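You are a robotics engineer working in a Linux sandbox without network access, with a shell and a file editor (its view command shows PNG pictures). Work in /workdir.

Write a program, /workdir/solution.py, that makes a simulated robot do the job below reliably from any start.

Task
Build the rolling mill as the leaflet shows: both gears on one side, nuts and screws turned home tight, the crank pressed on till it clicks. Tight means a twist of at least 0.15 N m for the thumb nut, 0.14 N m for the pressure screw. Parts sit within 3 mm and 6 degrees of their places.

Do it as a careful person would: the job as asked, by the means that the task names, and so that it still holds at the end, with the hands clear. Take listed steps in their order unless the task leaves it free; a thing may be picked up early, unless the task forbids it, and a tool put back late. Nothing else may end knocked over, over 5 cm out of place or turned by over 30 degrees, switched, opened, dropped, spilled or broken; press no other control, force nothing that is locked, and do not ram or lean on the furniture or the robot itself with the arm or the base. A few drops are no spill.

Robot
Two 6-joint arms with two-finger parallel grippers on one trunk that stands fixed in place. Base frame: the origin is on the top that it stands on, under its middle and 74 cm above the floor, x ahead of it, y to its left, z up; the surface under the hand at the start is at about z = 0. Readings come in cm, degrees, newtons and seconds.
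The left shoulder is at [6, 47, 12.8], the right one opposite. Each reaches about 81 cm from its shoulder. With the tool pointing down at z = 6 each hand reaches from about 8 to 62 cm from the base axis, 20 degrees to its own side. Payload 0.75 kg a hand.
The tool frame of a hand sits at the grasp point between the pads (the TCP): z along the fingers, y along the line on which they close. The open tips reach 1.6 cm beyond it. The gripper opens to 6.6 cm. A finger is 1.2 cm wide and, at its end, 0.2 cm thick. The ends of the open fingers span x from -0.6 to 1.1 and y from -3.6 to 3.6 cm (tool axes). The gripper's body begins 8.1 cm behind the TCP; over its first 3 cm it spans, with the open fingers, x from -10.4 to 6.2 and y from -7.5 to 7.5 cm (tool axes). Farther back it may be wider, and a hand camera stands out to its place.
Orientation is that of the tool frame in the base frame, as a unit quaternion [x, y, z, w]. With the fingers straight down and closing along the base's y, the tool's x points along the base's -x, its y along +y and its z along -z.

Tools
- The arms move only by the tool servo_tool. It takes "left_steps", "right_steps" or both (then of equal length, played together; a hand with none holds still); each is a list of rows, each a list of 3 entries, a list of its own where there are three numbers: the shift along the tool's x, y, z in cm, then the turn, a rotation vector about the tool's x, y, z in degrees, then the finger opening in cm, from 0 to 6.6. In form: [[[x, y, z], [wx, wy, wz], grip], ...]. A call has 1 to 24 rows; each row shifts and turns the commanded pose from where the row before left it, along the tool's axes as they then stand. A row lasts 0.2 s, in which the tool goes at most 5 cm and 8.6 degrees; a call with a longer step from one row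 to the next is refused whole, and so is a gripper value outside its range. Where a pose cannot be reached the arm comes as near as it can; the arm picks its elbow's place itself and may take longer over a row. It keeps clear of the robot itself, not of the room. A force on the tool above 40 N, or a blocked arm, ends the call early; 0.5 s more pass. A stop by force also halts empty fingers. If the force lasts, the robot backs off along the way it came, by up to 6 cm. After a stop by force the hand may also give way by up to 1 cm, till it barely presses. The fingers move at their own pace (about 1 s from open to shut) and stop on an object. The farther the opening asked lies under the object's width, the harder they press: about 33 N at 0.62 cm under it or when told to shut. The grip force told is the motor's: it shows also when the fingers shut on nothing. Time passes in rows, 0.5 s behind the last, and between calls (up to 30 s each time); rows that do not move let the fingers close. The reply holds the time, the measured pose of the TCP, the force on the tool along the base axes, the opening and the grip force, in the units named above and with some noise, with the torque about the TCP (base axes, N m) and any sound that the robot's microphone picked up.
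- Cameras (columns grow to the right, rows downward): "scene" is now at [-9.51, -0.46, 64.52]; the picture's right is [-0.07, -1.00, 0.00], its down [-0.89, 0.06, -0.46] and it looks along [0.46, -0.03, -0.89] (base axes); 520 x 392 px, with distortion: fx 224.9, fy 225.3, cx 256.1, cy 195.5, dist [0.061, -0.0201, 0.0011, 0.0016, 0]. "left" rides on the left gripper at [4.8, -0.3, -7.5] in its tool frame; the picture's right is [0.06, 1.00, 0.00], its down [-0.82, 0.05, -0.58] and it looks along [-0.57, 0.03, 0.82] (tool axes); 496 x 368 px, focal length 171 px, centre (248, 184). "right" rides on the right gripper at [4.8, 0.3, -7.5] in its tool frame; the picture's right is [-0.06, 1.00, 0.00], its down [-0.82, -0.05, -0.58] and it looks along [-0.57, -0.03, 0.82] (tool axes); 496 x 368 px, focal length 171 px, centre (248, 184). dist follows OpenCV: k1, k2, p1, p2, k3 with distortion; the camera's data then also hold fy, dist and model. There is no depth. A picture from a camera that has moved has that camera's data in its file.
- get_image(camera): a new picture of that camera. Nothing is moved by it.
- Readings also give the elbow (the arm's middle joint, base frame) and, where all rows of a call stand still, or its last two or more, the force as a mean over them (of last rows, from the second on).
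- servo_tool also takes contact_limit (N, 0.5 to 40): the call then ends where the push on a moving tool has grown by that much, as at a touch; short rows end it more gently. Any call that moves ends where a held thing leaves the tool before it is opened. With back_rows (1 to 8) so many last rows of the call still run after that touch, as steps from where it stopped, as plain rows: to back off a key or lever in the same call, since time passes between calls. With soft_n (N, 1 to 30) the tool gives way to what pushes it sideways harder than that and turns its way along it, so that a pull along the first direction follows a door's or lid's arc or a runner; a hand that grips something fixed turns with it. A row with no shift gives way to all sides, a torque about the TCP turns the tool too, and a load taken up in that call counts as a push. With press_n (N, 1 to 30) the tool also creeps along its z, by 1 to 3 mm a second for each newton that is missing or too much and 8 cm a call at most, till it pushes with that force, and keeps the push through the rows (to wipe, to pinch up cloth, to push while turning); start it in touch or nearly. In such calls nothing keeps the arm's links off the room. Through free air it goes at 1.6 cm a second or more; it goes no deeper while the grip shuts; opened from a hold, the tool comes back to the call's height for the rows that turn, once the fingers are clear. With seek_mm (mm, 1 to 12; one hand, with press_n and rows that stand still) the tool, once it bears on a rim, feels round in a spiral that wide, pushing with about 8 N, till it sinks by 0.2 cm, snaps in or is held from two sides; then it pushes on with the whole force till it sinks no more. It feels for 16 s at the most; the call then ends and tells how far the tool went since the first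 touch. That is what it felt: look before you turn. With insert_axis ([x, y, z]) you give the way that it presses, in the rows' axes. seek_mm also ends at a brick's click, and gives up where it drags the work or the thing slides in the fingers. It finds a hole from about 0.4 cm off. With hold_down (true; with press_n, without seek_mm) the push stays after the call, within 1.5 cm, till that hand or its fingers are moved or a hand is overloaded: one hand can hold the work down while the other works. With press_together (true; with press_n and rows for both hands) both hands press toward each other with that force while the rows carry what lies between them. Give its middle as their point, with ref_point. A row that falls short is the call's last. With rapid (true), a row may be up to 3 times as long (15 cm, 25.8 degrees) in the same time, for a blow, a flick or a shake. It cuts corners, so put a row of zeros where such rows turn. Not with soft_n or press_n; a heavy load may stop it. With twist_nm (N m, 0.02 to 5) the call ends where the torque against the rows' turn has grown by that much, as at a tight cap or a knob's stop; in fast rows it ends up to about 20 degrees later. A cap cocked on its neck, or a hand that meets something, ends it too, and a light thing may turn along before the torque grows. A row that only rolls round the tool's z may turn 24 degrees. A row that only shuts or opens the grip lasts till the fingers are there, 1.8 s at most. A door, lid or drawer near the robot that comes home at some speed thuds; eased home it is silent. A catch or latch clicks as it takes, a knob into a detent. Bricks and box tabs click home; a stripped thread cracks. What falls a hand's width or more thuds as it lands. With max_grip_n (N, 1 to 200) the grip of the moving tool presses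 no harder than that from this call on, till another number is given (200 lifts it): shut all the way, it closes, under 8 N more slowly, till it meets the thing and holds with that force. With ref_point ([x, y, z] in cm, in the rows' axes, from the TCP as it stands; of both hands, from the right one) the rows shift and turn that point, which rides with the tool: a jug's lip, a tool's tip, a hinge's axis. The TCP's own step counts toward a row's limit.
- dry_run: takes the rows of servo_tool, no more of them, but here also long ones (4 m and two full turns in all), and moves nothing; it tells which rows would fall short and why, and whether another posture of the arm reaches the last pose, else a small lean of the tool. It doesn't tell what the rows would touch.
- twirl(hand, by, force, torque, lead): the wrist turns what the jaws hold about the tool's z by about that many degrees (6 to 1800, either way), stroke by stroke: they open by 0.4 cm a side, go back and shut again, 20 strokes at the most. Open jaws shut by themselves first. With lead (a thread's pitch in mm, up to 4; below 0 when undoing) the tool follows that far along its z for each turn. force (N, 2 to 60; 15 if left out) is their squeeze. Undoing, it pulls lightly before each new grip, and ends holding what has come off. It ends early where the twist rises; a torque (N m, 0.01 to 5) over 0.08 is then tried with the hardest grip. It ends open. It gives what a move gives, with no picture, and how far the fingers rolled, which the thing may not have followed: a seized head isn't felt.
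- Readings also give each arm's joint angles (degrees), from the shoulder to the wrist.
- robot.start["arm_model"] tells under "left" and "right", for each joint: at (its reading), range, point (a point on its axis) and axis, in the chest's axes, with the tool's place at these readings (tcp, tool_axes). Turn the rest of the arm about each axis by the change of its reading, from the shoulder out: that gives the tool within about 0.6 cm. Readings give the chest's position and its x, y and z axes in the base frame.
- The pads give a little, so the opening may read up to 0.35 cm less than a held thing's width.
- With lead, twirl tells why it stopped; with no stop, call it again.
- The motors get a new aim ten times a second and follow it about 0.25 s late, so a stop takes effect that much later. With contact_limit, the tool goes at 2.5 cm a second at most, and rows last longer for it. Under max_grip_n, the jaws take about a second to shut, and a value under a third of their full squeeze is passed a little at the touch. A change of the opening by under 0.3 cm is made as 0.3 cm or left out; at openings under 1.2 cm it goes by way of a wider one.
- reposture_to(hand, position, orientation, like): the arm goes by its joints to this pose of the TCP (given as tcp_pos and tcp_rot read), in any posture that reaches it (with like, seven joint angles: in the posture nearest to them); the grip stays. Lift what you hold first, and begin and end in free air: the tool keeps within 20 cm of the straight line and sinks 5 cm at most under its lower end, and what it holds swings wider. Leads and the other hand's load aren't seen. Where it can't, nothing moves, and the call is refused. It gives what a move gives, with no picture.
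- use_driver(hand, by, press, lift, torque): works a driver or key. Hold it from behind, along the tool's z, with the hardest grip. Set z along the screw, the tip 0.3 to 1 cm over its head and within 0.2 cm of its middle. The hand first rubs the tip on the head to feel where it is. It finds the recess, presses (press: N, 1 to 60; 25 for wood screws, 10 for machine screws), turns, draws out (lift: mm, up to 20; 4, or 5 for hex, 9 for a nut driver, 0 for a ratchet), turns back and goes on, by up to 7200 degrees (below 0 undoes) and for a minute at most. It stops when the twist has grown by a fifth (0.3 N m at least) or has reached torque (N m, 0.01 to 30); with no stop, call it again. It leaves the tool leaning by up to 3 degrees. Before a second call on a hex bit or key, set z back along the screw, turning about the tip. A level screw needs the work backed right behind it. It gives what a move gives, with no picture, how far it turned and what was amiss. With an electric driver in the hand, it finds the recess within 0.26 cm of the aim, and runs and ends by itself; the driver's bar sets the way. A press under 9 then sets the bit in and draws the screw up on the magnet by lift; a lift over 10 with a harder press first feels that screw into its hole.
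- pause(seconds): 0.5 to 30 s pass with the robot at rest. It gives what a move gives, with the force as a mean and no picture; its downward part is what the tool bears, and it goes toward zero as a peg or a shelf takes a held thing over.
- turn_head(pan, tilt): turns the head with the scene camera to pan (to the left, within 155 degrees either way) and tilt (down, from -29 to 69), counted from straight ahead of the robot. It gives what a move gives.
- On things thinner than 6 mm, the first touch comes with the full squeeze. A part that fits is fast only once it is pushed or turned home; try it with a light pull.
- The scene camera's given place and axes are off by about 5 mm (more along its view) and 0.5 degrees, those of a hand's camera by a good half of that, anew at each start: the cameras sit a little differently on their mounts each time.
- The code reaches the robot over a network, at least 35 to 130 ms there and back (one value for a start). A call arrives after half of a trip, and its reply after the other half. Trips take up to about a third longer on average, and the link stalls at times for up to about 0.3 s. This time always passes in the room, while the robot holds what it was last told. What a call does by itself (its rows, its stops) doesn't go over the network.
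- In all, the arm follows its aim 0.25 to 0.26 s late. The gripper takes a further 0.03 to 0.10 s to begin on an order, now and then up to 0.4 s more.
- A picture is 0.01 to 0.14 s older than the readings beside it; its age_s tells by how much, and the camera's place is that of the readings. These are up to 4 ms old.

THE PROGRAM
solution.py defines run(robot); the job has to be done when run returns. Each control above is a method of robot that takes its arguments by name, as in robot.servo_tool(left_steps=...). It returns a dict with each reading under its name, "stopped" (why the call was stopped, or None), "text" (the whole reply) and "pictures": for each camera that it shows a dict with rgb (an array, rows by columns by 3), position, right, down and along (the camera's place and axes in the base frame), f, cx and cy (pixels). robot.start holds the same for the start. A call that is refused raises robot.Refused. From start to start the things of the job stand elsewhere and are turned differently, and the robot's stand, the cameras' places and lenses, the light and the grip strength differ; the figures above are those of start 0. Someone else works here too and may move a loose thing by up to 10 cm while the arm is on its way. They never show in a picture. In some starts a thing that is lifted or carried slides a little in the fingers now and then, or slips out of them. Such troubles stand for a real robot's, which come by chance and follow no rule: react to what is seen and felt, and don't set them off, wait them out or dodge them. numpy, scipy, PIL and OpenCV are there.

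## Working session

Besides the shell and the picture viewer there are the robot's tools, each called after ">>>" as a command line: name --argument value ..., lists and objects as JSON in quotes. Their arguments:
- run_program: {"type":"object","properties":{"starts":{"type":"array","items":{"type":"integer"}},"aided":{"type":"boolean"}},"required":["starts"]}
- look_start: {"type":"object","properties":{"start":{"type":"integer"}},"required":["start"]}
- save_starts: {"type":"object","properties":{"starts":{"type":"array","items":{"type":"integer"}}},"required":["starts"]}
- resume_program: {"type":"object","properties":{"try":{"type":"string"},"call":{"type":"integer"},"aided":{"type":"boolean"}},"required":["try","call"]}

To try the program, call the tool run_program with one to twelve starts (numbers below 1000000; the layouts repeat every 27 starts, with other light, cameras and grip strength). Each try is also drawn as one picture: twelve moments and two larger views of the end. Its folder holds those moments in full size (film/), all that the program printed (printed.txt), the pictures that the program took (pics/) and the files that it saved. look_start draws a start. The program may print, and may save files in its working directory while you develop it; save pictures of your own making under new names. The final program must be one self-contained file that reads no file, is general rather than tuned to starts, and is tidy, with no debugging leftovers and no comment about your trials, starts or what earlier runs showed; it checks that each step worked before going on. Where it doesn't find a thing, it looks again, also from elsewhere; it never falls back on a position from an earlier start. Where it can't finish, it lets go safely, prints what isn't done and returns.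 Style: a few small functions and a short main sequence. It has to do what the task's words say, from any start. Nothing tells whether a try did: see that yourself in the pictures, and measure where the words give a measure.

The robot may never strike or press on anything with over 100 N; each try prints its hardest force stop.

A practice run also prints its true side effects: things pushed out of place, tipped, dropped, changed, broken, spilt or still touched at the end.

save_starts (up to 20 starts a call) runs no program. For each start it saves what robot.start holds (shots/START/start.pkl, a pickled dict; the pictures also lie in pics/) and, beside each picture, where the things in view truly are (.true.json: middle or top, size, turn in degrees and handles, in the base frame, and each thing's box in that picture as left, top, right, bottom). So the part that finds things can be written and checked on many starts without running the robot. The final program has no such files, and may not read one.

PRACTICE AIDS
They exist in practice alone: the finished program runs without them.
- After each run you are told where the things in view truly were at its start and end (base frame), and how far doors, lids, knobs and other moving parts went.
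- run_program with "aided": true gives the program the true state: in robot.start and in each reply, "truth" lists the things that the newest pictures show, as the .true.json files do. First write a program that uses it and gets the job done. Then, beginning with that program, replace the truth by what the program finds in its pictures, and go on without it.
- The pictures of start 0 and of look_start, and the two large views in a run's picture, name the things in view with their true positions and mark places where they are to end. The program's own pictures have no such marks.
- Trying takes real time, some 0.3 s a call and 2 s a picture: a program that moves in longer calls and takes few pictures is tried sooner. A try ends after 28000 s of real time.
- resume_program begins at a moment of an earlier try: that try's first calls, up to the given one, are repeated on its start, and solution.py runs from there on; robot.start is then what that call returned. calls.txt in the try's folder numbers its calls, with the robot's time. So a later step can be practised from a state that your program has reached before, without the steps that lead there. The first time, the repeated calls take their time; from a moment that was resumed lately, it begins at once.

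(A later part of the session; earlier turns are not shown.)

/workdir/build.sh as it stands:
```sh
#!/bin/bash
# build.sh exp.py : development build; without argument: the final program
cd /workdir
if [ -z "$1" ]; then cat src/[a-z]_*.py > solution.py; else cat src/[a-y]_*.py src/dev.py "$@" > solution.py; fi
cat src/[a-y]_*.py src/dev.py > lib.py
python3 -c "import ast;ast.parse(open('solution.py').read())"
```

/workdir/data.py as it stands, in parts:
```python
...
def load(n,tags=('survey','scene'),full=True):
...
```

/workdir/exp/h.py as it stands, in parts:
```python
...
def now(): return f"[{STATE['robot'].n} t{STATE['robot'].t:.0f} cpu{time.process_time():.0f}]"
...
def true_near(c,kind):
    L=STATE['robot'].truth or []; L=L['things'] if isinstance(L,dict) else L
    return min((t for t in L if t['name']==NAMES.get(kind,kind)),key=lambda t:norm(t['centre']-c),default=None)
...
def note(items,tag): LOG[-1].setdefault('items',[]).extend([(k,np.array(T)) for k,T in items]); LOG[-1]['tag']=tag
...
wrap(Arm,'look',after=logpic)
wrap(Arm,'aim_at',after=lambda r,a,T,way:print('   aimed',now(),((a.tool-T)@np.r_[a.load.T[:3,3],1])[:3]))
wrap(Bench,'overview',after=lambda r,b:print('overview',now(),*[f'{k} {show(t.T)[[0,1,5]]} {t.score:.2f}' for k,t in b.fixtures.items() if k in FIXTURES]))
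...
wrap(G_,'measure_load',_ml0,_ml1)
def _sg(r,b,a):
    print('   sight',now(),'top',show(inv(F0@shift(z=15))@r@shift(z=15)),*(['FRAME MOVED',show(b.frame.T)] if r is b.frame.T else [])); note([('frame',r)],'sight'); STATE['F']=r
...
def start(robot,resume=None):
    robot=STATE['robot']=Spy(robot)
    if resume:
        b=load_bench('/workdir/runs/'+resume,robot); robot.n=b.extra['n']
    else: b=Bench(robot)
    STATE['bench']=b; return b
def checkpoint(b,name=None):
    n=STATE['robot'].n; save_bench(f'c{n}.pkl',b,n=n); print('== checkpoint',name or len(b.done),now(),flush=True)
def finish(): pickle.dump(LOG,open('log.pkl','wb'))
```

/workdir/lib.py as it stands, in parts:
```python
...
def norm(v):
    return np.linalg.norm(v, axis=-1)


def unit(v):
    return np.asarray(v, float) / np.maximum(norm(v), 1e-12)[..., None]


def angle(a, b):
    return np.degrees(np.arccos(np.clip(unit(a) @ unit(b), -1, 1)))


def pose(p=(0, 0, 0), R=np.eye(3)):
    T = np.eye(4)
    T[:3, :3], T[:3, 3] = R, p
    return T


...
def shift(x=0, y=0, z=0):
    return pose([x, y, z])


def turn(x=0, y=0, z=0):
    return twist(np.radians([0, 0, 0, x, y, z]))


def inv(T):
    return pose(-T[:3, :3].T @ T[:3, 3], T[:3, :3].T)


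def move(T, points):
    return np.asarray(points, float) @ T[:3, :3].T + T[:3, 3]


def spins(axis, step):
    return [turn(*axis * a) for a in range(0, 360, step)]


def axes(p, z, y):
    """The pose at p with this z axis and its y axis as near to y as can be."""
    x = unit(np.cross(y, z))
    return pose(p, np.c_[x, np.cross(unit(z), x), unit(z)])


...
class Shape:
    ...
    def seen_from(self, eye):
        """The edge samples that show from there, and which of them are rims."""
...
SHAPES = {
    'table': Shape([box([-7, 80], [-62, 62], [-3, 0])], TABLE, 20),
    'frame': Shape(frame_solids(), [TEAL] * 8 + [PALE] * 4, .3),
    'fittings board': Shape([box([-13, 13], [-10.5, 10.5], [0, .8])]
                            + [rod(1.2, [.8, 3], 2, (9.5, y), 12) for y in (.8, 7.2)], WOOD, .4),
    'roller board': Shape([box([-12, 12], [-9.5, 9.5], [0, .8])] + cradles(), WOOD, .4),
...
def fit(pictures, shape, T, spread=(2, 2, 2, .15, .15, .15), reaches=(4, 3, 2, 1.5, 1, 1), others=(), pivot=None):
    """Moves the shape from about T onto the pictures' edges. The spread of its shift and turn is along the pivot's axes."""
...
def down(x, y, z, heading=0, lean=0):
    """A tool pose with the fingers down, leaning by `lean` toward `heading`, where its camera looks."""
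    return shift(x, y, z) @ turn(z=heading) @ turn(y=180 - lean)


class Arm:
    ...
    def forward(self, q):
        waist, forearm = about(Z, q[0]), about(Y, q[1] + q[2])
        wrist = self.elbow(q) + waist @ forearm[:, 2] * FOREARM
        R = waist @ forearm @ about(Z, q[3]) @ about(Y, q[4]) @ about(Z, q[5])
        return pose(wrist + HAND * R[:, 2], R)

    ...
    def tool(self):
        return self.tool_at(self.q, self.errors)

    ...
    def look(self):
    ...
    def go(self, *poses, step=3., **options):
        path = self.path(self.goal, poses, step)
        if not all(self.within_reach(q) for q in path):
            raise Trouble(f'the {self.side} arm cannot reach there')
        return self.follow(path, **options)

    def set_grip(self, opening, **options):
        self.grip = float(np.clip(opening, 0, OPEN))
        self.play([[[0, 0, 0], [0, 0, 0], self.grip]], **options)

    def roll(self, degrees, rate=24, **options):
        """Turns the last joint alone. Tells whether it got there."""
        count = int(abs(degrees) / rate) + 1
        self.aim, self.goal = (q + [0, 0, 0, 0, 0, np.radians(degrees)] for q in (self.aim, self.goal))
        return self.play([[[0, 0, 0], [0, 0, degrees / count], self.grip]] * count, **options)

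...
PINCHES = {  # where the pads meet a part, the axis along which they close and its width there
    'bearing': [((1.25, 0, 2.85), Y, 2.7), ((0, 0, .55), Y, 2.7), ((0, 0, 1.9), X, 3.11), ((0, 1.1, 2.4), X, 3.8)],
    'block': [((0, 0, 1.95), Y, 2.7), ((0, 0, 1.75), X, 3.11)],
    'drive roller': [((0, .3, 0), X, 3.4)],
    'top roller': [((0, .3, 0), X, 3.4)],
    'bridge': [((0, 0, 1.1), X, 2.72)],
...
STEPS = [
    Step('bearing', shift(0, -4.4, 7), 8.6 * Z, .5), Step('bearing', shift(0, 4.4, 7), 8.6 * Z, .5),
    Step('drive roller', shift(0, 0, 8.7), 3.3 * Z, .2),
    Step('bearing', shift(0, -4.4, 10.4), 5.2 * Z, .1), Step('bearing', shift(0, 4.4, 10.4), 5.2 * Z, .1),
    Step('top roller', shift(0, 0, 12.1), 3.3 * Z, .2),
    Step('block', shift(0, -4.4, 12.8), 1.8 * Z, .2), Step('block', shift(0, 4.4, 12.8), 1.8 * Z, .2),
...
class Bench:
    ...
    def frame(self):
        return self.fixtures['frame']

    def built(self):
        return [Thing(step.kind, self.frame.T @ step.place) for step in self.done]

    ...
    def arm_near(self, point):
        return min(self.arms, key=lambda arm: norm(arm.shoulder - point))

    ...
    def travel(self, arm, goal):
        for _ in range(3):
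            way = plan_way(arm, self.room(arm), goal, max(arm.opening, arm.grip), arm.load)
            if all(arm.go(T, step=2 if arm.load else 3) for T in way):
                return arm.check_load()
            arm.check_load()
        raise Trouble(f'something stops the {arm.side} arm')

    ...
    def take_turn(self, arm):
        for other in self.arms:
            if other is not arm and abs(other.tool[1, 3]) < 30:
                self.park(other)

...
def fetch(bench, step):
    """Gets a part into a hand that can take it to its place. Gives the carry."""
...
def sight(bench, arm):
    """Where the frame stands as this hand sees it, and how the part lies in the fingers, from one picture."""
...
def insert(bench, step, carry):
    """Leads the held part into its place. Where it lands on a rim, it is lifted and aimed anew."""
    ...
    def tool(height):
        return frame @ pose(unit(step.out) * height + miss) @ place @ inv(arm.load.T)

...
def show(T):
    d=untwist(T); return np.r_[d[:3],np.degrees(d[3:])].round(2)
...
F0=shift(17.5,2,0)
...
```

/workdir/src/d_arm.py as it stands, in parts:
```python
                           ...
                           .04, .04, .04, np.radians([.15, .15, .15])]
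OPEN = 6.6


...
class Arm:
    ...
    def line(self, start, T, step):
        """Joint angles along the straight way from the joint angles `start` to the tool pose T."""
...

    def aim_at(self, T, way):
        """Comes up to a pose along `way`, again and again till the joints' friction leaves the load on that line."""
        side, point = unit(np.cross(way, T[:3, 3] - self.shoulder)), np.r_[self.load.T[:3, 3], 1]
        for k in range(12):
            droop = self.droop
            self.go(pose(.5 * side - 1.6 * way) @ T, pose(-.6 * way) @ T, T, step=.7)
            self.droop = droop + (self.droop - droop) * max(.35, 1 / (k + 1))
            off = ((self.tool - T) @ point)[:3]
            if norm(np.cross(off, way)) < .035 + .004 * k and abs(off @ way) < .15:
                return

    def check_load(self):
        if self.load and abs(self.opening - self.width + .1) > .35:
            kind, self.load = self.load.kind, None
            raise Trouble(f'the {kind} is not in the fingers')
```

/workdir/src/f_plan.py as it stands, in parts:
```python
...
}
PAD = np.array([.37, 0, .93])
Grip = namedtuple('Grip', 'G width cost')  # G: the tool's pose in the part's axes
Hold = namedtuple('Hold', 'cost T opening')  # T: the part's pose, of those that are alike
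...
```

>>> resume_program --try "023_start2" --call 473 --aided true

```text
start 2: the program ran to its end; ended at 970 s after 70 calls; force stops 0; side effects: none; picture: runs/024_start2/film.png
truly, at the start (base frame, cm): bronze bearing middle [2.9, -12.8, 2.5], turned 92.0 degrees; bronze bearing middle [5.0, -23.0, 2.5], turned -90.0 degrees; bronze bearing middle [5.7, -32.9, 2.5], turned 96.0 degrees; bronze bearing middle [14.5, -13.7, 2.5], turned -52.0 degrees; pressure block middle [11.8, -23.0, 1.9], turned -90.0 degrees; pressure block middle [11.8, -29.8, 1.9], turned -90.0 degrees; drive roller middle [3.0, 25.7, 2.9], turned -84.0 degrees; top roller middle [9.6, 25.7, 2.9], turned -85.0 degrees; mill bridge middle [20.4, 31.4, 1.7], turned 37.0 degrees; thumb nut middle [24.8, -11.2, 0.7], turned 67.0 degrees; pressure screw middle [24.0, -15.8, 3.8], turned 90.0 degrees; thumb nut middle [17.9, -21.0, 1.5], turned 90.0 degrees; pressure screw middle [24.0, -22.2, 3.8], turned 90.0 degrees; mill crank middle [21.5, -29.2, 2.0], turned 0.0 degrees; mill frame middle [17.5, 2.0, 8.9], turned -90.0 degrees; rolling mill leaflet middle [45.5, -4.7, 13.3], turned -104.0 degrees
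truly, at the end (base frame, cm): bronze bearing middle [17.5, -2.4, 12.2], turned 90.0 degrees; bronze bearing middle [17.5, -2.4, 8.7], turned -90.0 degrees; pressure block middle [17.5, -2.4, 14.0], turned -90.0 degrees; pressure block middle [17.5, 6.4, 14.0], turned -90.0 degrees; drive roller middle [17.5, 1.8, 8.6], turned -81.0 degrees; top roller middle [17.5, 2.8, 12.0], turned -82.0 degrees; mill bridge middle [17.5, 2.0, 16.5], turned -90.0 degrees; thumb nut middle [20.1, -2.4, 18.3], turned 54.0 degrees; pressure screw middle [24.0, -15.8, 3.8], turned 90.0 degrees; thumb nut middle [17.9, -21.0, 1.5], turned 90.0 degrees; pressure screw middle [24.0, -22.2, 3.8], turned 90.0 degrees; mill crank middle [21.5, -29.2, 2.0], turned 0.0 degrees; mill frame middle [17.5, 2.0, 8.9], turned -90.0 degrees; rolling mill leaflet middle [45.5, -4.7, 13.3], turned -104.0 degrees; roller board middle [11.4, 24.7, 1.6], turned -98.0 degrees; fittings board middle [14.5, -23.0, 1.5], turned -90.0 degrees
  examined [480 t868 cpu3] left bridge [20.36 31.45  1.67] up [ 0. -0.  1.] 0.74 3
  pick [480 t868 cpu3] left bridge lean 0>0 cost 0.5 to [17.47  2.01 15.6 ]
   load [489 t879 cpu4] moved [ 0.04  0.07  0.11 -0.   -0.    0.  ] est [20.04 31.74  5.75] tilt 0.1 TRUE [20.1, 31.7, 5.7] 0 37.0
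   picked [489 t879 cpu4] 2.77 vs plan [ 0.04  0.08  0.08  0.17 -0.    0.  ]
   load [493 t887 cpu5] moved [ 0.    0.    0.01 -0.   -0.    0.  ] est [17.57  2.01 19.82] tilt 0.1 TRUE [17.6, 2.0, 19.8] 0 -90.0
   sight [493 t887 cpu5] top [-0.02  0.03  0.02  0.01  0.02  0.03]
   aimed [499 t898 cpu5] [-0.03 -0.    0.04]
   let go [502 t902 cpu5] [ 0.09 -0.06 15.62 -0.11 -0.36  0.1 ] [1.4, -6.1, -3.1]
== checkpoint 9 [505 t905 cpu5]
  examined [518 t936 cpu11] right nut [ 24.68 -11.21   0.67] up [-0. -0.  1.] 0.59 3
  pick [518 t936 cpu14] right nut lean 0>0 cost 0.6 to [20.07 -2.39 17.5 ]
   load [527 t947 cpu14] moved [ 0.12 -0.07  0.04 -0.   -0.    0.  ] est [ 24.62 -11.07   4.51] tilt 0.3 TRUE [24.7, -11.1, 4.6] 0 67.0
   picked [527 t947 cpu14] 2.07 vs plan [ 0.2  -0.07  0.04 -0.   -0.11  0.  ]
   load [532 t954 cpu15] moved [-0.01 -0.    0.    0.    0.    0.  ] est [19.95 -2.35 19.17] tilt 0.5 TRUE [20.0, -2.4, 19.2] 1 52.0
   sight [532 t954 cpu15] top [-0.06  0.02  0.01 -0.04 -0.08  0.06]
   aimed [538 t965 cpu15] [-0.01 -0.03 -0.12]
   let go [540 t967 cpu15] [ 2.65 -4.39 17.51  0.34 -0.61 74.88] [2.9, 7.9, 5.6]
== checkpoint 10 [543 t970 cpu15]
== checkpoint end [543 t970 cpu15]
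```

```bash
cd /workdir; cat > exp/e12.py <<'EOF'
def tq(a): return round(float(np.array(a.reply[a.side+'_moment'])@a.forward(a.q)[:3,2]),3)
def twirl_test(b,step,width,up,n,slow):
    place=b.frame.T@step.place; a=b.arm_near(place[:3,3]); part=b.built()[-1]; part.T=shift(z=step.rest)@place; b.done.pop()
    a.grip=width+1.6; b.take_turn(a); x,y,z=part.T[:3,3]
    b.travel(a,down(x,y,z+up+3,-a.sign*60))
    for k in range(n):
        a.roll(-165-np.degrees(a.goal[5]))
        F=sight(b,a); p=a.look(); f=fit([p],part.shape,part.T,(.1,.1,.3,1e-4,1e-4,1e-4),(5,3,2,1.5,1)); note([(part.kind,f.T)],'part')
        rel=inv(F@step.place)@f.T; part.T=F@shift(z=rel[2,3])@step.place; t=true_near(part.centre,part.kind)
        P=axes(move(part.T,Z*up),-Z,a.tool[:3,1]); a.go(P,step=.5)
        a.set_grip(0,max_grip_n=10); q0=a.q[5]; t0=tq(a); ok=a.roll(330,rate=24 if rel[2,3]>slow else 8,twist_nm=.15)
        print(k,now(),'h',rel[:3,3],'m%.2f'%f.match,t and t['centre'],'turned',np.degrees(a.q[5]-q0).round(1),'tq',t0,tq(a),'pos',(a.tool-P)[:3,3],a.opening,a.reply[a.side+'_grip_force'],a.reply[a.side+'_force'])
        a.set_grip(width+1.6)
        if not ok: break
    b.done.append(step); return a
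def tighten_test(b,a,width):
    a.roll(-100-np.degrees(a.goal[5])); a.set_grip(0,max_grip_n=200); q0=a.q[5]
    for k in range(10):
        a.roll(1.5); print('  ',np.degrees(a.q[5]-q0).round(1),'lag',np.degrees(a.aim-a.q)[5].round(2),tq(a),end=';')
        if tq(a)<-.6: break
    a.set_grip(width+1.6); sight(b,a)
def run(robot):
    b=start(robot,'024_start2/c543.pkl')
    try:
        a=twirl_test(b,STEPS[9],2.2,2.05,10,.15); checkpoint(b,'seat')
        tighten_test(b,a,2.2)
    finally: finish(); checkpoint(b,'end')
EOF
sed -i "s/^def _sg(r,b,a):$/def _sg(r,b,a):\n    if not a.load and STATE.get('quiet'): return/" exp/h.py; ./build.sh exp/h.py exp/e12.py
```

```text
(no output)
```

>>> resume_program --try "024_start2" --call 543 --aided true

```text
start 2: the program ran to its end; ended at 1087 s after 72 calls; force stops 0; side effects: none; picture: runs/025_start2/film.png
truly, at the start (base frame, cm): bronze bearing middle [2.9, -12.8, 2.5], turned 92.0 degrees; bronze bearing middle [5.0, -23.0, 2.5], turned -90.0 degrees; bronze bearing middle [5.7, -32.9, 2.5], turned 96.0 degrees; bronze bearing middle [14.5, -13.7, 2.5], turned -52.0 degrees; pressure block middle [11.8, -23.0, 1.9], turned -90.0 degrees; pressure block middle [11.8, -29.8, 1.9], turned -90.0 degrees; drive roller middle [3.0, 25.7, 2.9], turned -84.0 degrees; top roller middle [9.6, 25.7, 2.9], turned -85.0 degrees; mill bridge middle [20.4, 31.4, 1.7], turned 37.0 degrees; thumb nut middle [24.8, -11.2, 0.7], turned 67.0 degrees; pressure screw middle [24.0, -15.8, 3.8], turned 90.0 degrees; thumb nut middle [17.9, -21.0, 1.5], turned 90.0 degrees; pressure screw middle [24.0, -22.2, 3.8], turned 90.0 degrees; mill crank middle [21.5, -29.2, 2.0], turned 0.0 degrees;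 mill frame middle [17.5, 2.0, 8.9], turned -90.0 degrees; rolling mill leaflet middle [45.5, -4.7, 13.3], turned -104.0 degrees
truly, at the end (base frame, cm): bronze bearing middle [17.5, -2.4, 12.2], turned 90.0 degrees; bronze bearing middle [17.5, -2.4, 8.7], turned -90.0 degrees; pressure block middle [17.5, -2.4, 14.0], turned -90.0 degrees; pressure block middle [17.5, 6.4, 14.0], turned -90.0 degrees; drive roller middle [17.5, 1.8, 8.6], turned -81.0 degrees; top roller middle [17.5, 2.8, 12.0], turned -83.0 degrees; mill bridge middle [17.4, 1.9, 16.5], turned -90.0 degrees; thumb nut middle [20.1, -2.4, 17.7], turned 76.0 degrees; pressure screw middle [24.0, -15.8, 3.8], turned 90.0 degrees; thumb nut middle [17.9, -21.0, 1.5], turned 90.0 degrees; pressure screw middle [24.0, -22.2, 3.8], turned 90.0 degrees; mill crank middle [21.5, -29.2, 2.0], turned 0.0 degrees; mill frame middle [17.5, 2.0, 8.9], turned -90.0 degrees; rolling mill leaflet middle [45.5, -4.7, 13.3], turned -104.0 degrees; fittings board middle [14.5, -23.0, 1.5], turned -90.0 degrees; roller board middle [11.4, 24.7, 1.6], turned -98.0 degrees
   sight [546 t974 cpu2] top [-0.03  0.04  0.03 -0.1   0.06 -0.05]
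0 [550 t982 cpu2] h [ 0.01 -0.02  0.53] m0.83 [20.1, -2.4, 18.3] turned 329.2 tq -0.014 -0.01 pos [-0.03  0.04 -0.  ] 2.14 7.8 [2.0, 4.4, 0.3]
   sight [553 t986 cpu2] top [-0.05  0.03  0.03 -0.05  0.13 -0.01]
1 [557 t994 cpu2] h [0.   0.01 0.51] m0.84 [20.1, -2.4, 18.2] turned 329.6 tq -0.002 -0.055 pos [-0.04 -0.01  0.04] 2.09 9.6 [3.5, 8.6, -0.6]
   sight [560 t998 cpu3] top [-0.05  0.02  0.02 -0.08  0.12  0.02]
2 [564 t1005 cpu3] h [ 0.02 -0.    0.43] m0.85 [20.1, -2.4, 18.1] turned 329.7 tq -0.006 -0.042 pos [-0.03  0.15  0.18] 2.07 9.0 [-2.2, -6.6, 0.2]
   sight [567 t1010 cpu4] top [-0.05  0.05  0.01 -0.1   0.08  0.  ]
3 [571 t1017 cpu4] h [ 0.01 -0.01  0.34] m0.87 [20.1, -2.4, 18.0] turned 329.2 tq -0.014 -0.05 pos [-0.01  0.14 -0.08] 2.09 8.2 [-0.1, 0.2, 0.7]
   sight [574 t1021 cpu5] top [-0.01  0.03  0.   -0.11  0.15  0.01]
4 [578 t1028 cpu5] h [0.   0.02 0.3 ] m0.89 [20.1, -2.4, 17.9] turned 329.7 tq 0.008 -0.005 pos [-0.06 -0.01 -0.44] 2.09 8.6 [0.6, 6.4, 0.4]
   sight [581 t1033 cpu5] top [-0.03  0.01 -0.01 -0.06  0.22 -0.03]
5 [585 t1040 cpu5] h [-0.02  0.02  0.21] m0.69 [20.1, -2.4, 17.8] turned 329.7 tq -0.045 -0.016 pos [-0.06 -0.02 -0.08] 2.11 8.5 [3.3, 10.6, 0.0]
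   sight [588 t1044 cpu6] top [-0.04  0.02  0.02 -0.02  0.12 -0.07]
6 [593 t1060 cpu6] h [0.03 0.04 0.13] m0.78 [20.1, -2.4, 17.8] turned 330.2 tq -0.004 -0.093 pos [-0.06  0.33  0.64] 2.07 9.3 [-0.3, -0.9, -0.3]
   sight [596 t1064 cpu7] top [-0.04  0.03  0.04 -0.06  0.08 -0.  ]
   ! [600 t1074 cpu7] servo_tool stopped in row 13 (right hand): the held thing left the tool; the commanded pose is now the measured one stopped in row 13 (right hand): the held thing left the tool; the commanded pose is now the measured one
7 [600 t1074 cpu7] h [0.02 0.01 0.01] m0.88 [20.1, -2.4, 17.7] turned 93.3 tq -0.004 0.027 pos [ 1.53 -0.5   0.06] 0.0 25.9 [-1.7, -2.3, -2.2]
== checkpoint seat [601 t1075 cpu7]
   1.3 lag 0.08 -0.056;   2.6 lag 0.22 -0.037;   4.0 lag 0.34 -0.001;   5.7 lag 0.17 0.018;   6.9 lag 0.4 -0.024;   8.4 lag 0.42 -0.017;   10.1 lag 0.27 0.017;   11.5 lag 0.35 0.0;   13.1 lag 0.22 -0.015;   14.6 lag 0.21 -0.014;   sight [615 t1087 cpu8] top [-0.04 -0.02  0.01  0.02 -0.01 -0.05]
== checkpoint end [615 t1087 cpu8]
```

```bash
cd /workdir; python3 - <<'EOF'
s=open('src/d_arm.py').read()
a=s.index("    def aim_at("); b=s.index("    def check_load")
s=s[:a]+'''    def offset(self, T):
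        """How far the load, or else the pads, are from where the tool pose T would have them."""
        return ((self.tool - T) @ np.r_[self.load.T[:3, 3] if self.load else PAD, 1])[:3]

    def aim_at(self, T, way, tolerance=.035):
        """Comes up to a pose along `way`, again and again till the joints' friction leaves the tool on that line."""
        side = unit(np.cross(way, T[:3, 3] - self.shoulder))
        for k in range(12):
            droop = self.droop
            self.go(pose(.5 * side - 1.6 * way) @ T, pose(-.6 * way) @ T, T, step=.7)
            self.droop = droop + (self.droop - droop) * max(.35, 1 / (k + 1))
            if norm(np.cross(self.offset(T), way)) < tolerance + .004 * k and abs(self.offset(T) @ way) < .15:
                return

'''+s[b:]
s=s.replace("OPEN = 6.6\n","OPEN, PAD = 6.6, np.array([.37, 0, .93])\n")
open('src/d_arm.py','w').write(s)
s=open('src/f_plan.py').read()
s=s.replace("PAD = np.array([.37, 0, .93])\n","")
open('src/f_plan.py','w').write(s)
s=open('exp/h.py').read()
s=s.replace("lambda r,a,T,way:print('   aimed',now(),((a.tool-T)@np.r_[a.load.T[:3,3],1])[:3])","lambda r,a,T,*x:print('   aimed',now(),a.offset(T))")
open('exp/h.py','w').write(s)
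s=open('exp/e12.py').read()
s=s.replace("P=axes(move(part.T,Z*up),-Z,a.tool[:3,1]); a.go(P,step=.5)","""P=axes(move(part.T,Z*up) if step.kind=='screw' else move(F@step.place,Z*2.3),-Z,a.tool[:3,1]); e=a.offset(P)
        if norm(e[:2])>.15 or abs(e[2])>.25: print('   off',e); a.aim_at(P,-Z,.07)""").replace("STEPS[9],2.2,2.05,10,.15)","STEPS[9],2.2,2.05,10,.15)").replace("def run(robot):\n","def run(robot):\n    STATE['quiet']=1\n").replace("a.set_grip(width+1.6); sight(b,a)","a.set_grip(width+1.6); print(show(inv(F0)@sight(b,a)))")
open('exp/e12.py','w').write(s)
EOF
./build.sh exp/h.py exp/e12.py
```

```text
(no output)
```

>>> resume_program --try "024_start2" --call 543 --aided true

```text
start 2: the program ran to its end; ended at 1099 s after 70 calls; force stops 0; side effects: mill nut0 is still touched; picture: runs/026_start2/film.png
truly, at the start (base frame, cm): bronze bearing middle [2.9, -12.8, 2.5], turned 92.0 degrees; bronze bearing middle [5.0, -23.0, 2.5], turned -90.0 degrees; bronze bearing middle [5.7, -32.9, 2.5], turned 96.0 degrees; bronze bearing middle [14.5, -13.7, 2.5], turned -52.0 degrees; pressure block middle [11.8, -23.0, 1.9], turned -90.0 degrees; pressure block middle [11.8, -29.8, 1.9], turned -90.0 degrees; drive roller middle [3.0, 25.7, 2.9], turned -84.0 degrees; top roller middle [9.6, 25.7, 2.9], turned -85.0 degrees; mill bridge middle [20.4, 31.4, 1.7], turned 37.0 degrees; thumb nut middle [24.8, -11.2, 0.7], turned 67.0 degrees; pressure screw middle [24.0, -15.8, 3.8], turned 90.0 degrees; thumb nut middle [17.9, -21.0, 1.5], turned 90.0 degrees; pressure screw middle [24.0, -22.2, 3.8], turned 90.0 degrees; mill crank middle [21.5, -29.2, 2.0], turned 0.0 degrees; mill frame middle [17.5, 2.0, 8.9], turned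 -90.0 degrees; rolling mill leaflet middle [45.5, -4.7, 13.3], turned -104.0 degrees
truly, at the end (base frame, cm): bronze bearing middle [17.5, 7.9, 8.9], turned -90.0 degrees; bronze bearing middle [17.5, -0.2, 13.7], turned 90.0 degrees; bronze bearing middle [17.5, 8.5, 12.3], turned 90.0 degrees; bronze bearing middle [17.6, -0.7, 10.4], turned -90.0 degrees; pressure block middle [17.6, 0.1, 15.5], turned -90.0 degrees; pressure block middle [17.5, 8.8, 14.1], turned -90.0 degrees; drive roller middle [17.5, 3.4, 9.5], turned -90.0 degrees; top roller middle [17.5, 4.9, 12.8], turned -90.0 degrees; mill bridge middle [17.5, 4.8, 17.3], turned -90.0 degrees; thumb nut middle [20.2, 0.7, 19.2], turned 35.0 degrees; pressure screw middle [24.0, -15.8, 3.8], turned 90.0 degrees; thumb nut middle [17.9, -21.0, 1.5], turned 90.0 degrees; pressure screw middle [24.0, -22.2, 3.8], turned 90.0 degrees; mill crank middle [21.5, -29.2, 2.0], turned 0.0 degrees; mill frame middle [17.5, 3.6, 9.8], turned -90.0 degrees; fittings board middle [14.5, -23.0, 1.5], turned -90.0 degrees
   off [ 0.05 -0.17  2.99]
   aimed [549 t978 cpu1] [-0.05  0.01 -0.05]
0 [551 t984 cpu1] h [ 0.   -0.02  0.55] m0.85 [20.1, -2.4, 18.3] turned 329.3 tq 0.009 -0.044 pos [-0.06 -0.12  0.03] 2.09 9.2 [0.1, 2.5, -0.4]
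   off [-0.02 -0.22  0.13]
   aimed [558 t995 cpu2] [-0.07  0.02  0.15]
1 [560 t1000 cpu2] h [0.02 0.01 0.58] m0.89 [20.1, -2.4, 18.2] turned 329.1 tq -0.022 -0.043 pos [-0.06  0.   -0.29] 2.09 9.4 [-0.9, -2.6, -1.7]
2 [566 t1011 cpu3] h [0.03 0.04 0.47] m0.82 [20.1, -2.4, 18.1] turned 329.4 tq 0.005 -0.025 pos [-0.04  0.02 -0.24] 2.07 8.6 [0.0, 1.6, 0.0]
3 [572 t1022 cpu4] h [0.01 0.05 0.42] m0.85 [20.1, -2.4, 18.0] turned 329.2 tq -0.014 -0.02 pos [-0.05  0.04 -0.22] 2.09 8.5 [1.6, 1.9, -0.2]
4 [578 t1032 cpu5] h [0.01 0.05 0.33] m0.87 [20.1, -2.4, 17.9] turned 329.3 tq -0.013 -0.052 pos [-0.03  0.01 -0.25] 2.09 9.0 [1.5, 1.0, 0.8]
5 [584 t1043 cpu5] h [0.02 0.03 0.21] m0.80 [20.1, -2.4, 17.8] turned 329.3 tq 0.006 -0.028 pos [-0.04 -0.01 -0.22] 2.09 8.3 [0.3, 1.4, -0.5]
6 [591 t1062 cpu6] h [0.01 0.06 0.11] m0.89 [20.1, -2.4, 17.8] turned 328.9 tq -0.006 -0.131 pos [-0.04  0.02 -0.17] 2.11 9.0 [1.3, 4.1, 0.4]
   ! [598 t1082 cpu7] servo_tool stopped in row 18 (right hand): the held thing left the tool; the commanded pose is now the measured one stopped in row 18 (right hand): the held thing left the tool; the commanded pose is now the measured one
7 [598 t1082 cpu7] h [0.01 0.02 0.01] m0.87 [20.1, -2.4, 17.7] turned 329.6 tq -0.024 0.012 pos [-0.29  1.33  0.42] 0.0 0.5 [-2.1, -3.4, -0.8]
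== checkpoint seat [599 t1084 cpu7]
   1.3 lag -0.27 0.204;   2.6 lag -0.17 0.174;   4.5 lag -0.49 0.167;   5.9 lag -0.38 0.183;   7.3 lag -0.28 0.193;   8.6 lag -0.14 0.146;   10.4 lag -0.39 0.171;   11.7 lag -0.24 0.192;   13.0 lag -0.03 0.234;   14.7 lag -0.27 0.233;[ 0.01  0.3  -0.01  0.09  0.06  0.08]
== checkpoint end [613 t1099 cpu8]
```

```bash
cd /workdir; cat > exp/e12.py <<'EOF'
def tq(a): return round(float(np.array(a.reply[a.side+'_moment'])@a.forward(a.q)[:3,2]),3)
def twirl_test(b,step,width,up,n,slow):
    place=b.frame.T@step.place; a=b.arm_near(place[:3,3]); part=b.built()[-1]; part.T=shift(z=step.rest)@place; b.done.pop()
    a.grip=width+1.6; b.take_turn(a); x,y,z=part.T[:3,3]; stops=0
    b.travel(a,down(x,y,z+up+3,-a.sign*60))
    for k in range(n):
        a.roll(-165-np.degrees(a.goal[5]))
        F=sight(b,a); p=a.look(); f=fit([p],part.shape,part.T,(.1,.1,.3,1e-4,1e-4,1e-4),(5,3,2,1.5,1)); note([(part.kind,f.T)],'part')
        rel=inv(F@step.place)@f.T; part.T=F@shift(z=rel[2,3])@step.place; t=true_near(part.centre,part.kind)
        P=axes(move(part.T,Z*up) if step.kind=='screw' else move(F@step.place,Z*2.35),-Z,a.tool[:3,1]); e=a.offset(P)
        if norm(e[:2])>.15 or abs(e[2])>.3: print('   off',e); a.aim_at(P,-Z,.07)
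        a.set_grip(0,max_grip_n=200); q0=a.q[5]; t0=tq(a)
        if stops:
            for i in range(8):
                a.roll(1); print('  ',np.degrees(a.q[5]-q0).round(1),'lag',np.degrees(a.aim-a.q)[5].round(2),tq(a),end=';')
                if tq(a)<-.45: break
            ok=False
        else: ok=a.roll(330,rate=24,twist_nm=.15) if rel[2,3]>slow else a.roll(140,rate=6,twist_nm=.2)
        print(k,now(),'h',rel[:3,3],'m%.2f'%f.match,t and t['centre'],'turned',np.degrees(a.q[5]-q0).round(1),'tq',t0,tq(a),'pos',(a.tool-P)[:3,3],a.opening,a.reply[a.side+'_grip_force'],a.reply[a.side+'_force'],'F',show(inv(F0)@F)[[0,1,5]])
        a.set_grip(width+1.6); stops+=not ok
        if stops==2: break
    print(show(inv(F0)@sight(b,a))); a.go(shift(z=4)@P)
    b.done.append(step); return a
def run(robot):
    STATE['quiet']=1
    b=start(robot,'024_start2/c543.pkl')
    try:
        a=twirl_test(b,STEPS[9],2.2,2.05,14,.2); checkpoint(b,'seat')
        step=STEPS[11]; b.done.append(STEPS[10])
        insert(b,step,fetch(b,step)); b.done.append(step); checkpoint(b)
        a=twirl_test(b,step,2.9,6.2,4,.2)
    finally: finish(); checkpoint(b,'end')
EOF
./build.sh exp/h.py exp/e12.py
```

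```text
(no output)
```

>>> resume_program --try "024_start2" --call 543 --aided true

```text
start 2: the program crashed; ended at 1261 s after 192 calls; force stops 0; side effects: mill screw0 is still touched; picture: runs/027_start2/film.png
truly, at the start (base frame, cm): bronze bearing middle [2.9, -12.8, 2.5], turned 92.0 degrees; bronze bearing middle [5.0, -23.0, 2.5], turned -90.0 degrees; bronze bearing middle [5.7, -32.9, 2.5], turned 96.0 degrees; bronze bearing middle [14.5, -13.7, 2.5], turned -52.0 degrees; pressure block middle [11.8, -23.0, 1.9], turned -90.0 degrees; pressure block middle [11.8, -29.8, 1.9], turned -90.0 degrees; drive roller middle [3.0, 25.7, 2.9], turned -84.0 degrees; top roller middle [9.6, 25.7, 2.9], turned -85.0 degrees; mill bridge middle [20.4, 31.4, 1.7], turned 37.0 degrees; thumb nut middle [24.8, -11.2, 0.7], turned 67.0 degrees; pressure screw middle [24.0, -15.8, 3.8], turned 90.0 degrees; thumb nut middle [17.9, -21.0, 1.5], turned 90.0 degrees; pressure screw middle [24.0, -22.2, 3.8], turned 90.0 degrees; mill crank middle [21.5, -29.2, 2.0], turned 0.0 degrees; mill frame middle [17.5, 2.0, 8.9], turned -90.0 degrees; rolling mill leaflet middle [45.5, -4.7, 13.3], turned -104.0 degrees
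truly, at the end (base frame, cm): bronze bearing middle [17.5, 6.4, 8.7], turned -90.0 degrees; bronze bearing middle [17.5, -2.4, 12.2], turned 90.0 degrees; bronze bearing middle [17.5, 6.4, 12.2], turned 90.0 degrees; bronze bearing middle [17.5, -2.4, 8.7], turned -90.0 degrees; pressure block middle [17.5, -2.4, 14.0], turned -90.0 degrees; pressure block middle [17.5, 6.4, 14.0], turned -90.0 degrees; drive roller middle [17.5, 1.8, 8.6], turned -80.0 degrees; top roller middle [17.5, 2.8, 12.0], turned -82.0 degrees; mill bridge middle [17.4, 1.9, 16.5], turned -90.0 degrees; thumb nut middle [20.1, -2.4, 17.7], turned 34.0 degrees; pressure screw middle [17.5, -2.7, 21.0], turned 64.0 degrees; thumb nut middle [17.9, -21.0, 1.5], turned 90.0 degrees; pressure screw middle [24.0, -22.2, 3.8], turned 90.0 degrees; mill crank middle [21.5, -29.2, 2.0], turned 0.0 degrees; mill frame middle [17.5, 2.0, 8.9], turned -90.0 degrees; roller board middle [11.4, 24.7, 1.6], turned -98.0 degrees
.01  0.   -0.01 -0.    0.   -0.  ] est [17.39 -2.51 21.57] tilt 0.5 TRUE [17.4, -2.6, 21.4] 4 65.0
   sight [660 t1157 cpu16] top [-0.02 -0.01  0.02 -0.02 -0.05 -0.02]
   aimed [663 t1163 cpu16] [ 0.02 -0.01 -0.01]
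   load [668 t1167 cpu17] moved [-0.01  0.   -0.   -0.    0.   -0.  ] est [17.37 -2.53 21.72] tilt 0.6 TRUE [17.4, -2.6, 21.5] 4 66.0
   sight [668 t1167 cpu17] top [-0.01 -0.01  0.02 -0.02 -0.05 -0.03]
   aimed [672 t1175 cpu17] [-0.01  0.01 -0.12]
   load [677 t1179 cpu18] moved [ 0.  0. -0. -0.  0. -0.] est [17.38 -2.54 21.65] tilt 0.3 TRUE [17.4, -2.6, 21.5] 4 65.0
   sight [677 t1179 cpu18] top [ 0.01 -0.03  0.01 -0.01 -0.06 -0.02]
   aimed [681 t1187 cpu18] [-0.01 -0.04 -0.08]
   load [686 t1190 cpu19] moved [-0.01  0.   -0.01  0.    0.   -0.  ] est [17.48 -2.58 21.52] tilt 0.6 TRUE [17.5, -2.6, 21.3] 4 65.0
   sight [686 t1190 cpu20] top [-0.02 -0.04  0.02 -0.05 -0.06  0.02]
   aimed [698 t1213 cpu20] [-0.08 -0.03  0.09]
   load [703 t1217 cpu20] moved [ 0.02  0.03 -0.3  -0.   -2.03 -0.  ] est [17.65 -2.5  21.39] tilt 1.5 TRUE [17.6, -2.5, 21.3] 5 64.0
   sight [703 t1217 cpu21] top [-0.02  0.    0.02 -0.06 -0.06 -0.  ]
   aimed [707 t1225 cpu21] [ 0.02 -0.03 -0.  ]
   load [712 t1229 cpu21] moved [ 0.  0.  0. -0.  0. -0.] est [17.38 -2.49 21.65] tilt 0.9 TRUE [17.4, -2.5, 21.6] 3 64.0
   sight [712 t1229 cpu22] top [ 0.01 -0.01  0.02 -0.02 -0.03 -0.07]
   aimed [714 t1234 cpu22] [-0.03  0.01 -0.03]
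   load [719 t1238 cpu22] moved [-0.  0. -0. -0.  0. -0.] est [17.46 -2.67 21.75] tilt 0.6 TRUE [17.5, -2.7, 21.6] 3 64.0
   sight [719 t1238 cpu23] top [-0.02 -0.03  0.02 -0.01 -0.05 -0.12]
   aimed [722 t1244 cpu23] [ 0.02 -0.02 -0.12]
   load [727 t1248 cpu23] moved [-0.   -0.01 -0.   -0.    0.   -0.  ] est [17.41 -2.62 21.69] tilt 0.8 TRUE [17.4, -2.7, 21.6] 3 64.0
   sight [727 t1248 cpu24] top [-0.01 -0.01  0.02 -0.02 -0.02 -0.05]
   aimed [732 t1258 cpu24] [-0.    0.03 -0.08]
== checkpoint end [735 t1261 cpu24]
Traceback (most recent call last):
  File "solution.py", line 1349, in run
    insert(b,step,fetch(b,step)); b.done.append(step); checkpoint(b)
    ~~~~~~^^^^^^^^^^^^^^^^^^^^^^
  File "solution.py", line 1196, in insert
    raise Trouble(f'the {step.kind} does not go in')
<run_path>.Trouble: the screw does not go in
```

```bash
cd /workdir; head -32 runs/027_start2/printed.txt | cut -c1-260| sed 's/ cpu[0-9]*//'; export OMP_NUM_THREADS=1 OPENBLAS_NUM_THREADS=1; python3 vw.py 027_start2 620 661
```

```text
   off [ 0.05 -0.17  2.94]
   aimed [549 t978] [ 0.07 -0.01 -0.1 ]
0 [551 t983] h [ 0.   -0.02  0.54] m0.86 [20.1, -2.4, 18.3] turned 330.0 tq 0.017 -0.048 pos [-0.06  0.03 -0.21] 2.07 33.2 [0.7, 4.4, -2.2] F [-0.05  0.01 -0.02]
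   off [ 0.04 -0.17 -0.11]
   aimed [558 t994] [-0.03 -0.01 -0.06]
1 [560 t998] h [0.02 0.03 0.55] m0.81 [20.1, -2.4, 18.2] turned 329.3 tq -0.016 0.004 pos [-0.03 -0.01 -0.44] 2.07 33.3 [2.3, 4.7, -0.4] F [-0.09  0.01  0.02]
2 [566 t1008] h [-0.01  0.01  0.44] m0.87 [20.1, -2.4, 18.1] turned 329.0 tq -0.014 -0.042 pos [-0.05  0.04 -0.38] 2.07 33.1 [0.5, 2.4, -0.2] F [-0.07 -0.01 -0.06]
3 [572 t1019] h [0.02 0.04 0.37] m0.82 [20.1, -2.4, 18.0] turned 329.3 tq -0.028 -0.028 pos [-0.09 -0.07 -0.35] 2.07 32.8 [1.7, 2.0, 2.0] F [-0.06  0.   -0.07]
4 [578 t1029] h [0.02 0.02 0.27] m0.88 [20.1, -2.4, 17.9] turned 329.4 tq 0.037 -0.008 pos [-0.05 -0.07 -0.3 ] 2.07 32.8 [1.5, 5.5, 1.0] F [-0.08 -0.   -0.03]
5 [584 t1041] h [0.01 0.02 0.15] m0.89 [20.1, -2.4, 17.8] turned 139.5 tq -0.003 -0.061 pos [-0.07  0.1  -0.29] 2.07 32.9 [0.3, 3.2, -0.3] F [-0.07  0.03 -0.05]
6 [590 t1051] h [-0.02  0.    0.09] m0.83 [20.1, -2.4, 17.8] turned 139.5 tq 0.032 -0.046 pos [-0.07  0.17 -0.27] 2.04 33.3 [2.7, 6.6, 0.0] F [-0.08 -0.01 -0.03]
7 [596 t1061] h [0.02 0.01 0.08] m0.83 [20.1, -2.4, 17.8] turned 139.4 tq -0.005 -0.02 pos [-0.05  0.1  -0.28] 2.06 32.9 [3.6, 6.8, 0.1] F [-0.06  0.   -0.04]
   ! [602 t1073] servo_tool stopped in row 23 (right hand): the torque grew by the amount asked; the commanded pose is now the measured one stopped in row 23 (right hand): the torque grew by the amount asked; the commanded pose is now the measured one
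8 [602 t1073] h [0.01 0.02 0.04] m0.80 [20.1, -2.4, 17.7] turned 128.2 tq -0.058 0.126 pos [-0.07  0.04 -0.3 ] 2.02 32.9 [-1.1, -4.2, 0.5] F [-0.07  0.01 -0.  ]
   0.0 lag 1.87 -0.066;   0.8 lag 2.1 -0.134;   1.8 lag 2.09 -0.127;   2.8 lag 2.09 -0.094;   4.0 lag 1.87 -0.063;   5.0 lag 1.88 -0.083;   5.9 lag 1.95 -0.133;   6.7 lag 2.19 -0.104;9 [615 t1084] h [0.01 0.01 0.02] m0.85 [20.1, -2.4, 17.7] turned 6.7 tq 
[-0.07  0.    0.02 -0.06  0.08 -0.01]
== checkpoint seat [618 t1087]
  examined [627 t1110] right screw [ 24.03 -16.24   3.94] up [-0.1  -0.15  0.98] 0.52 3
  pick [627 t1110] right screw lean 1>10 cost 0.2 to [17.47 -2.39 17.  ]
   load [637 t1125] moved [-1.28  0.06  0.3   0.   14.59  0.  ] est [ 23.99 -15.91   7.86] tilt 3.8 TRUE [24.1, -15.9, 7.7] 0 90.0
   picked [637 t1125] 2.86 vs plan [-1.2   0.06  0.19  0.   14.49  0.  ]
   load [642 t1133] moved [-0.01  0.   -0.02  0.    0.   -0.  ] est [17.53 -2.44 21.  ] tilt 0.6 TRUE [17.6, -2.5, 20.8] 5 66.0
   sight [642 t1133] top [-0.03 -0.01  0.01 -0.05 -0.08 -0.  ]
   aimed [645 t1139] [ 0.02  0.   -0.04]
   load [650 t1143] moved [ 0.   -0.01  0.    0.   -0.   -0.  ] est [17.34 -2.47 21.73] tilt 0.8 TRUE [17.4, -2.5, 21.5] 3 65.0
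   sight [650 t1143] top [-0.02 -0.04  0.01 -0.05 -0.05  0.02]
   aimed [655 t1153] [ 0.01  0.05 -0.1 ]
   load [660 t1157] moved [-0.01  0.   -0.01 -0.    0.   -0.  ] est [17.39 -2.51 21.57] tilt 0.5 TRUE [17.4, -2.6, 21.4] 4 65.0
   sight [660 t1157] top [-0.02 -0.01  0.02 -0.02 -0.05 -0.02]
   aimed [663 t1163] [ 0.02 -0.01 -0.01]
   load [668 t1167] moved [-0.01  0.   -0.   -0.    0.   -0.  ] est [17.37 -2.53 21.72] tilt 0.6 TRUE [17.4, -2.6, 21.5] 4 66.0
   sight [668 t1167] top [-0.01 -0.01  0.02 -0.02 -0.05 -0.03]
[627, 637, 642, 650, 660]
```

View /workdir/v/a.png

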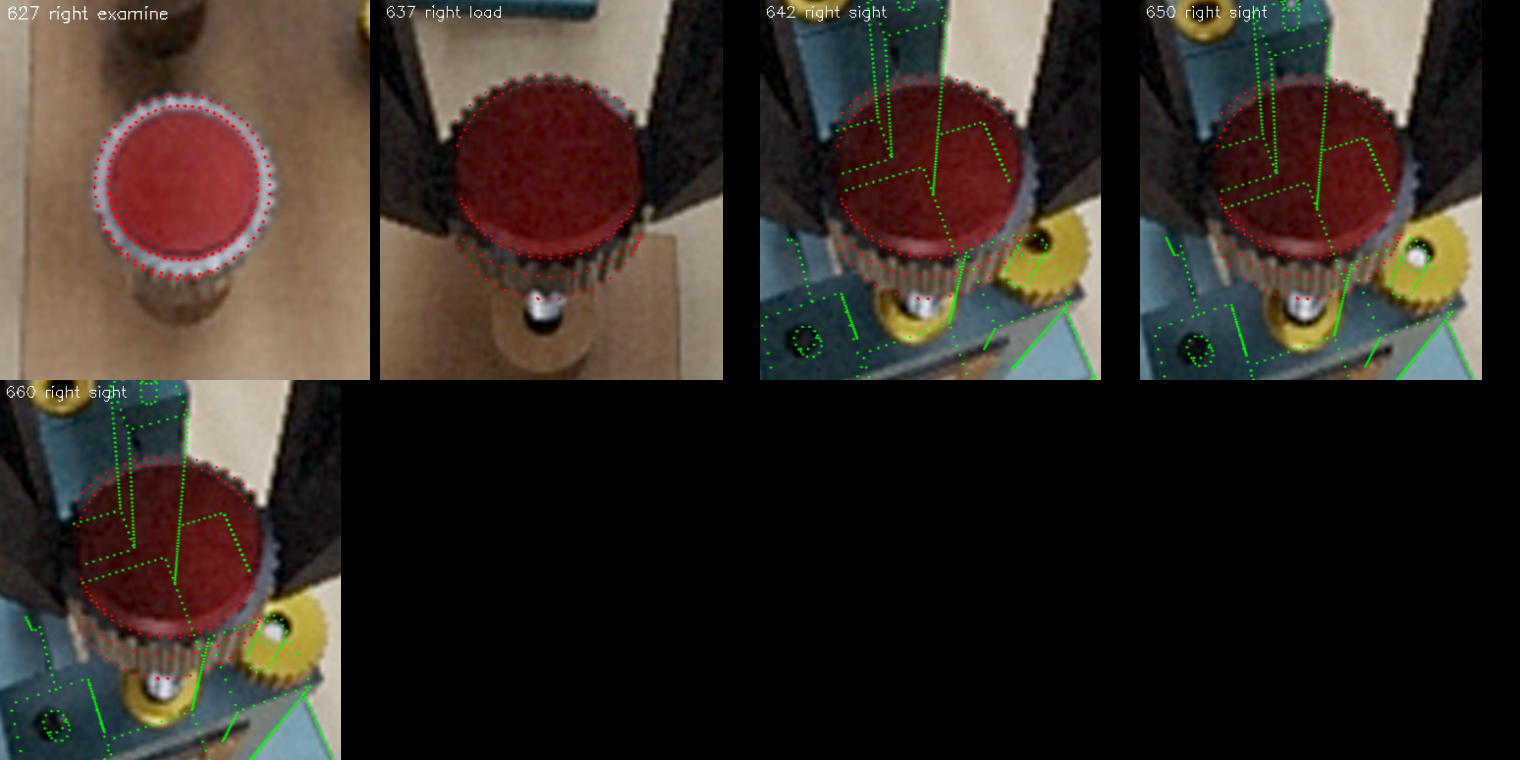

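```bash
cd /workdir; export OMP_NUM_THREADS=1 OPENBLAS_NUM_THREADS=1; cat > t35.py <<'EOF'
from lib import *
for k in ('screw','bearing','nut','block','crank'):
    sh=SHAPES[k]; p,c,w=PINCHES[k][0]; o=[]
    for flip in spins(Z,180)[:1 if k not in('bearing','crank') else 2]:
      for a in range(-180,180,10):
        G=axes(p,np.roll(c,1),c)@turn(y=a)@flip@pose(-PAD); up=Y if k=='crank' else Z
        if G[:3,2]@up<-.4: o.append('%d:%.2f'%(angle(G[:3,2],-up)*np.sign(G[:3,0]@up+1e-9),len(sh.seen_from(move(G,[4.8,0,-7.5]))[0])/sh.girth))
    print(k,*o)
EOF
python3 t35.py
```

```text
screw 0:0.85 9:0.76 19:0.55 29:0.52 40:0.71 49:0.79 60:0.90 -60:0.88 -49:1.00 -40:0.97 -29:0.99 -19:0.98 -9:0.94
bearing 0:0.90 9:0.80 19:0.66 29:0.80 40:0.91 49:0.88 60:0.86 -60:0.48 -49:0.71 -40:0.73 -29:0.76 -19:0.85 -9:0.88 0:0.87 -9:0.78 -19:0.76 -29:0.74 -40:0.72 -49:0.71 -60:0.48 60:0.89 49:0.91 40:0.68 29:0.68 19:0.91 9:0.89
nut 0:0.97 9:0.97 19:0.86 29:0.64 40:0.97 49:0.97 60:0.97 -60:1.14 -49:1.19 -40:1.16 -29:1.12 -19:1.06 -9:1.03
block 0:0.82 9:0.84 19:0.67 29:0.65 40:0.85 49:0.83 60:0.82 -60:0.94 -49:0.92 -40:0.91 -29:0.88 -19:0.81 -9:0.81
crank -60:0.59 -49:0.88 -40:0.94 -29:0.93 -19:0.95 -9:0.95 0:0.93 9:0.92 19:0.92 30:0.94 40:0.96 50:0.95 60:0.97 60:0.98 49:0.94 40:0.92 29:0.94 19:0.93 9:0.94 0:0.95 -9:0.96 -19:0.96 -30:0.91 -40:0.85 -50:0.73 -60:0.52
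```

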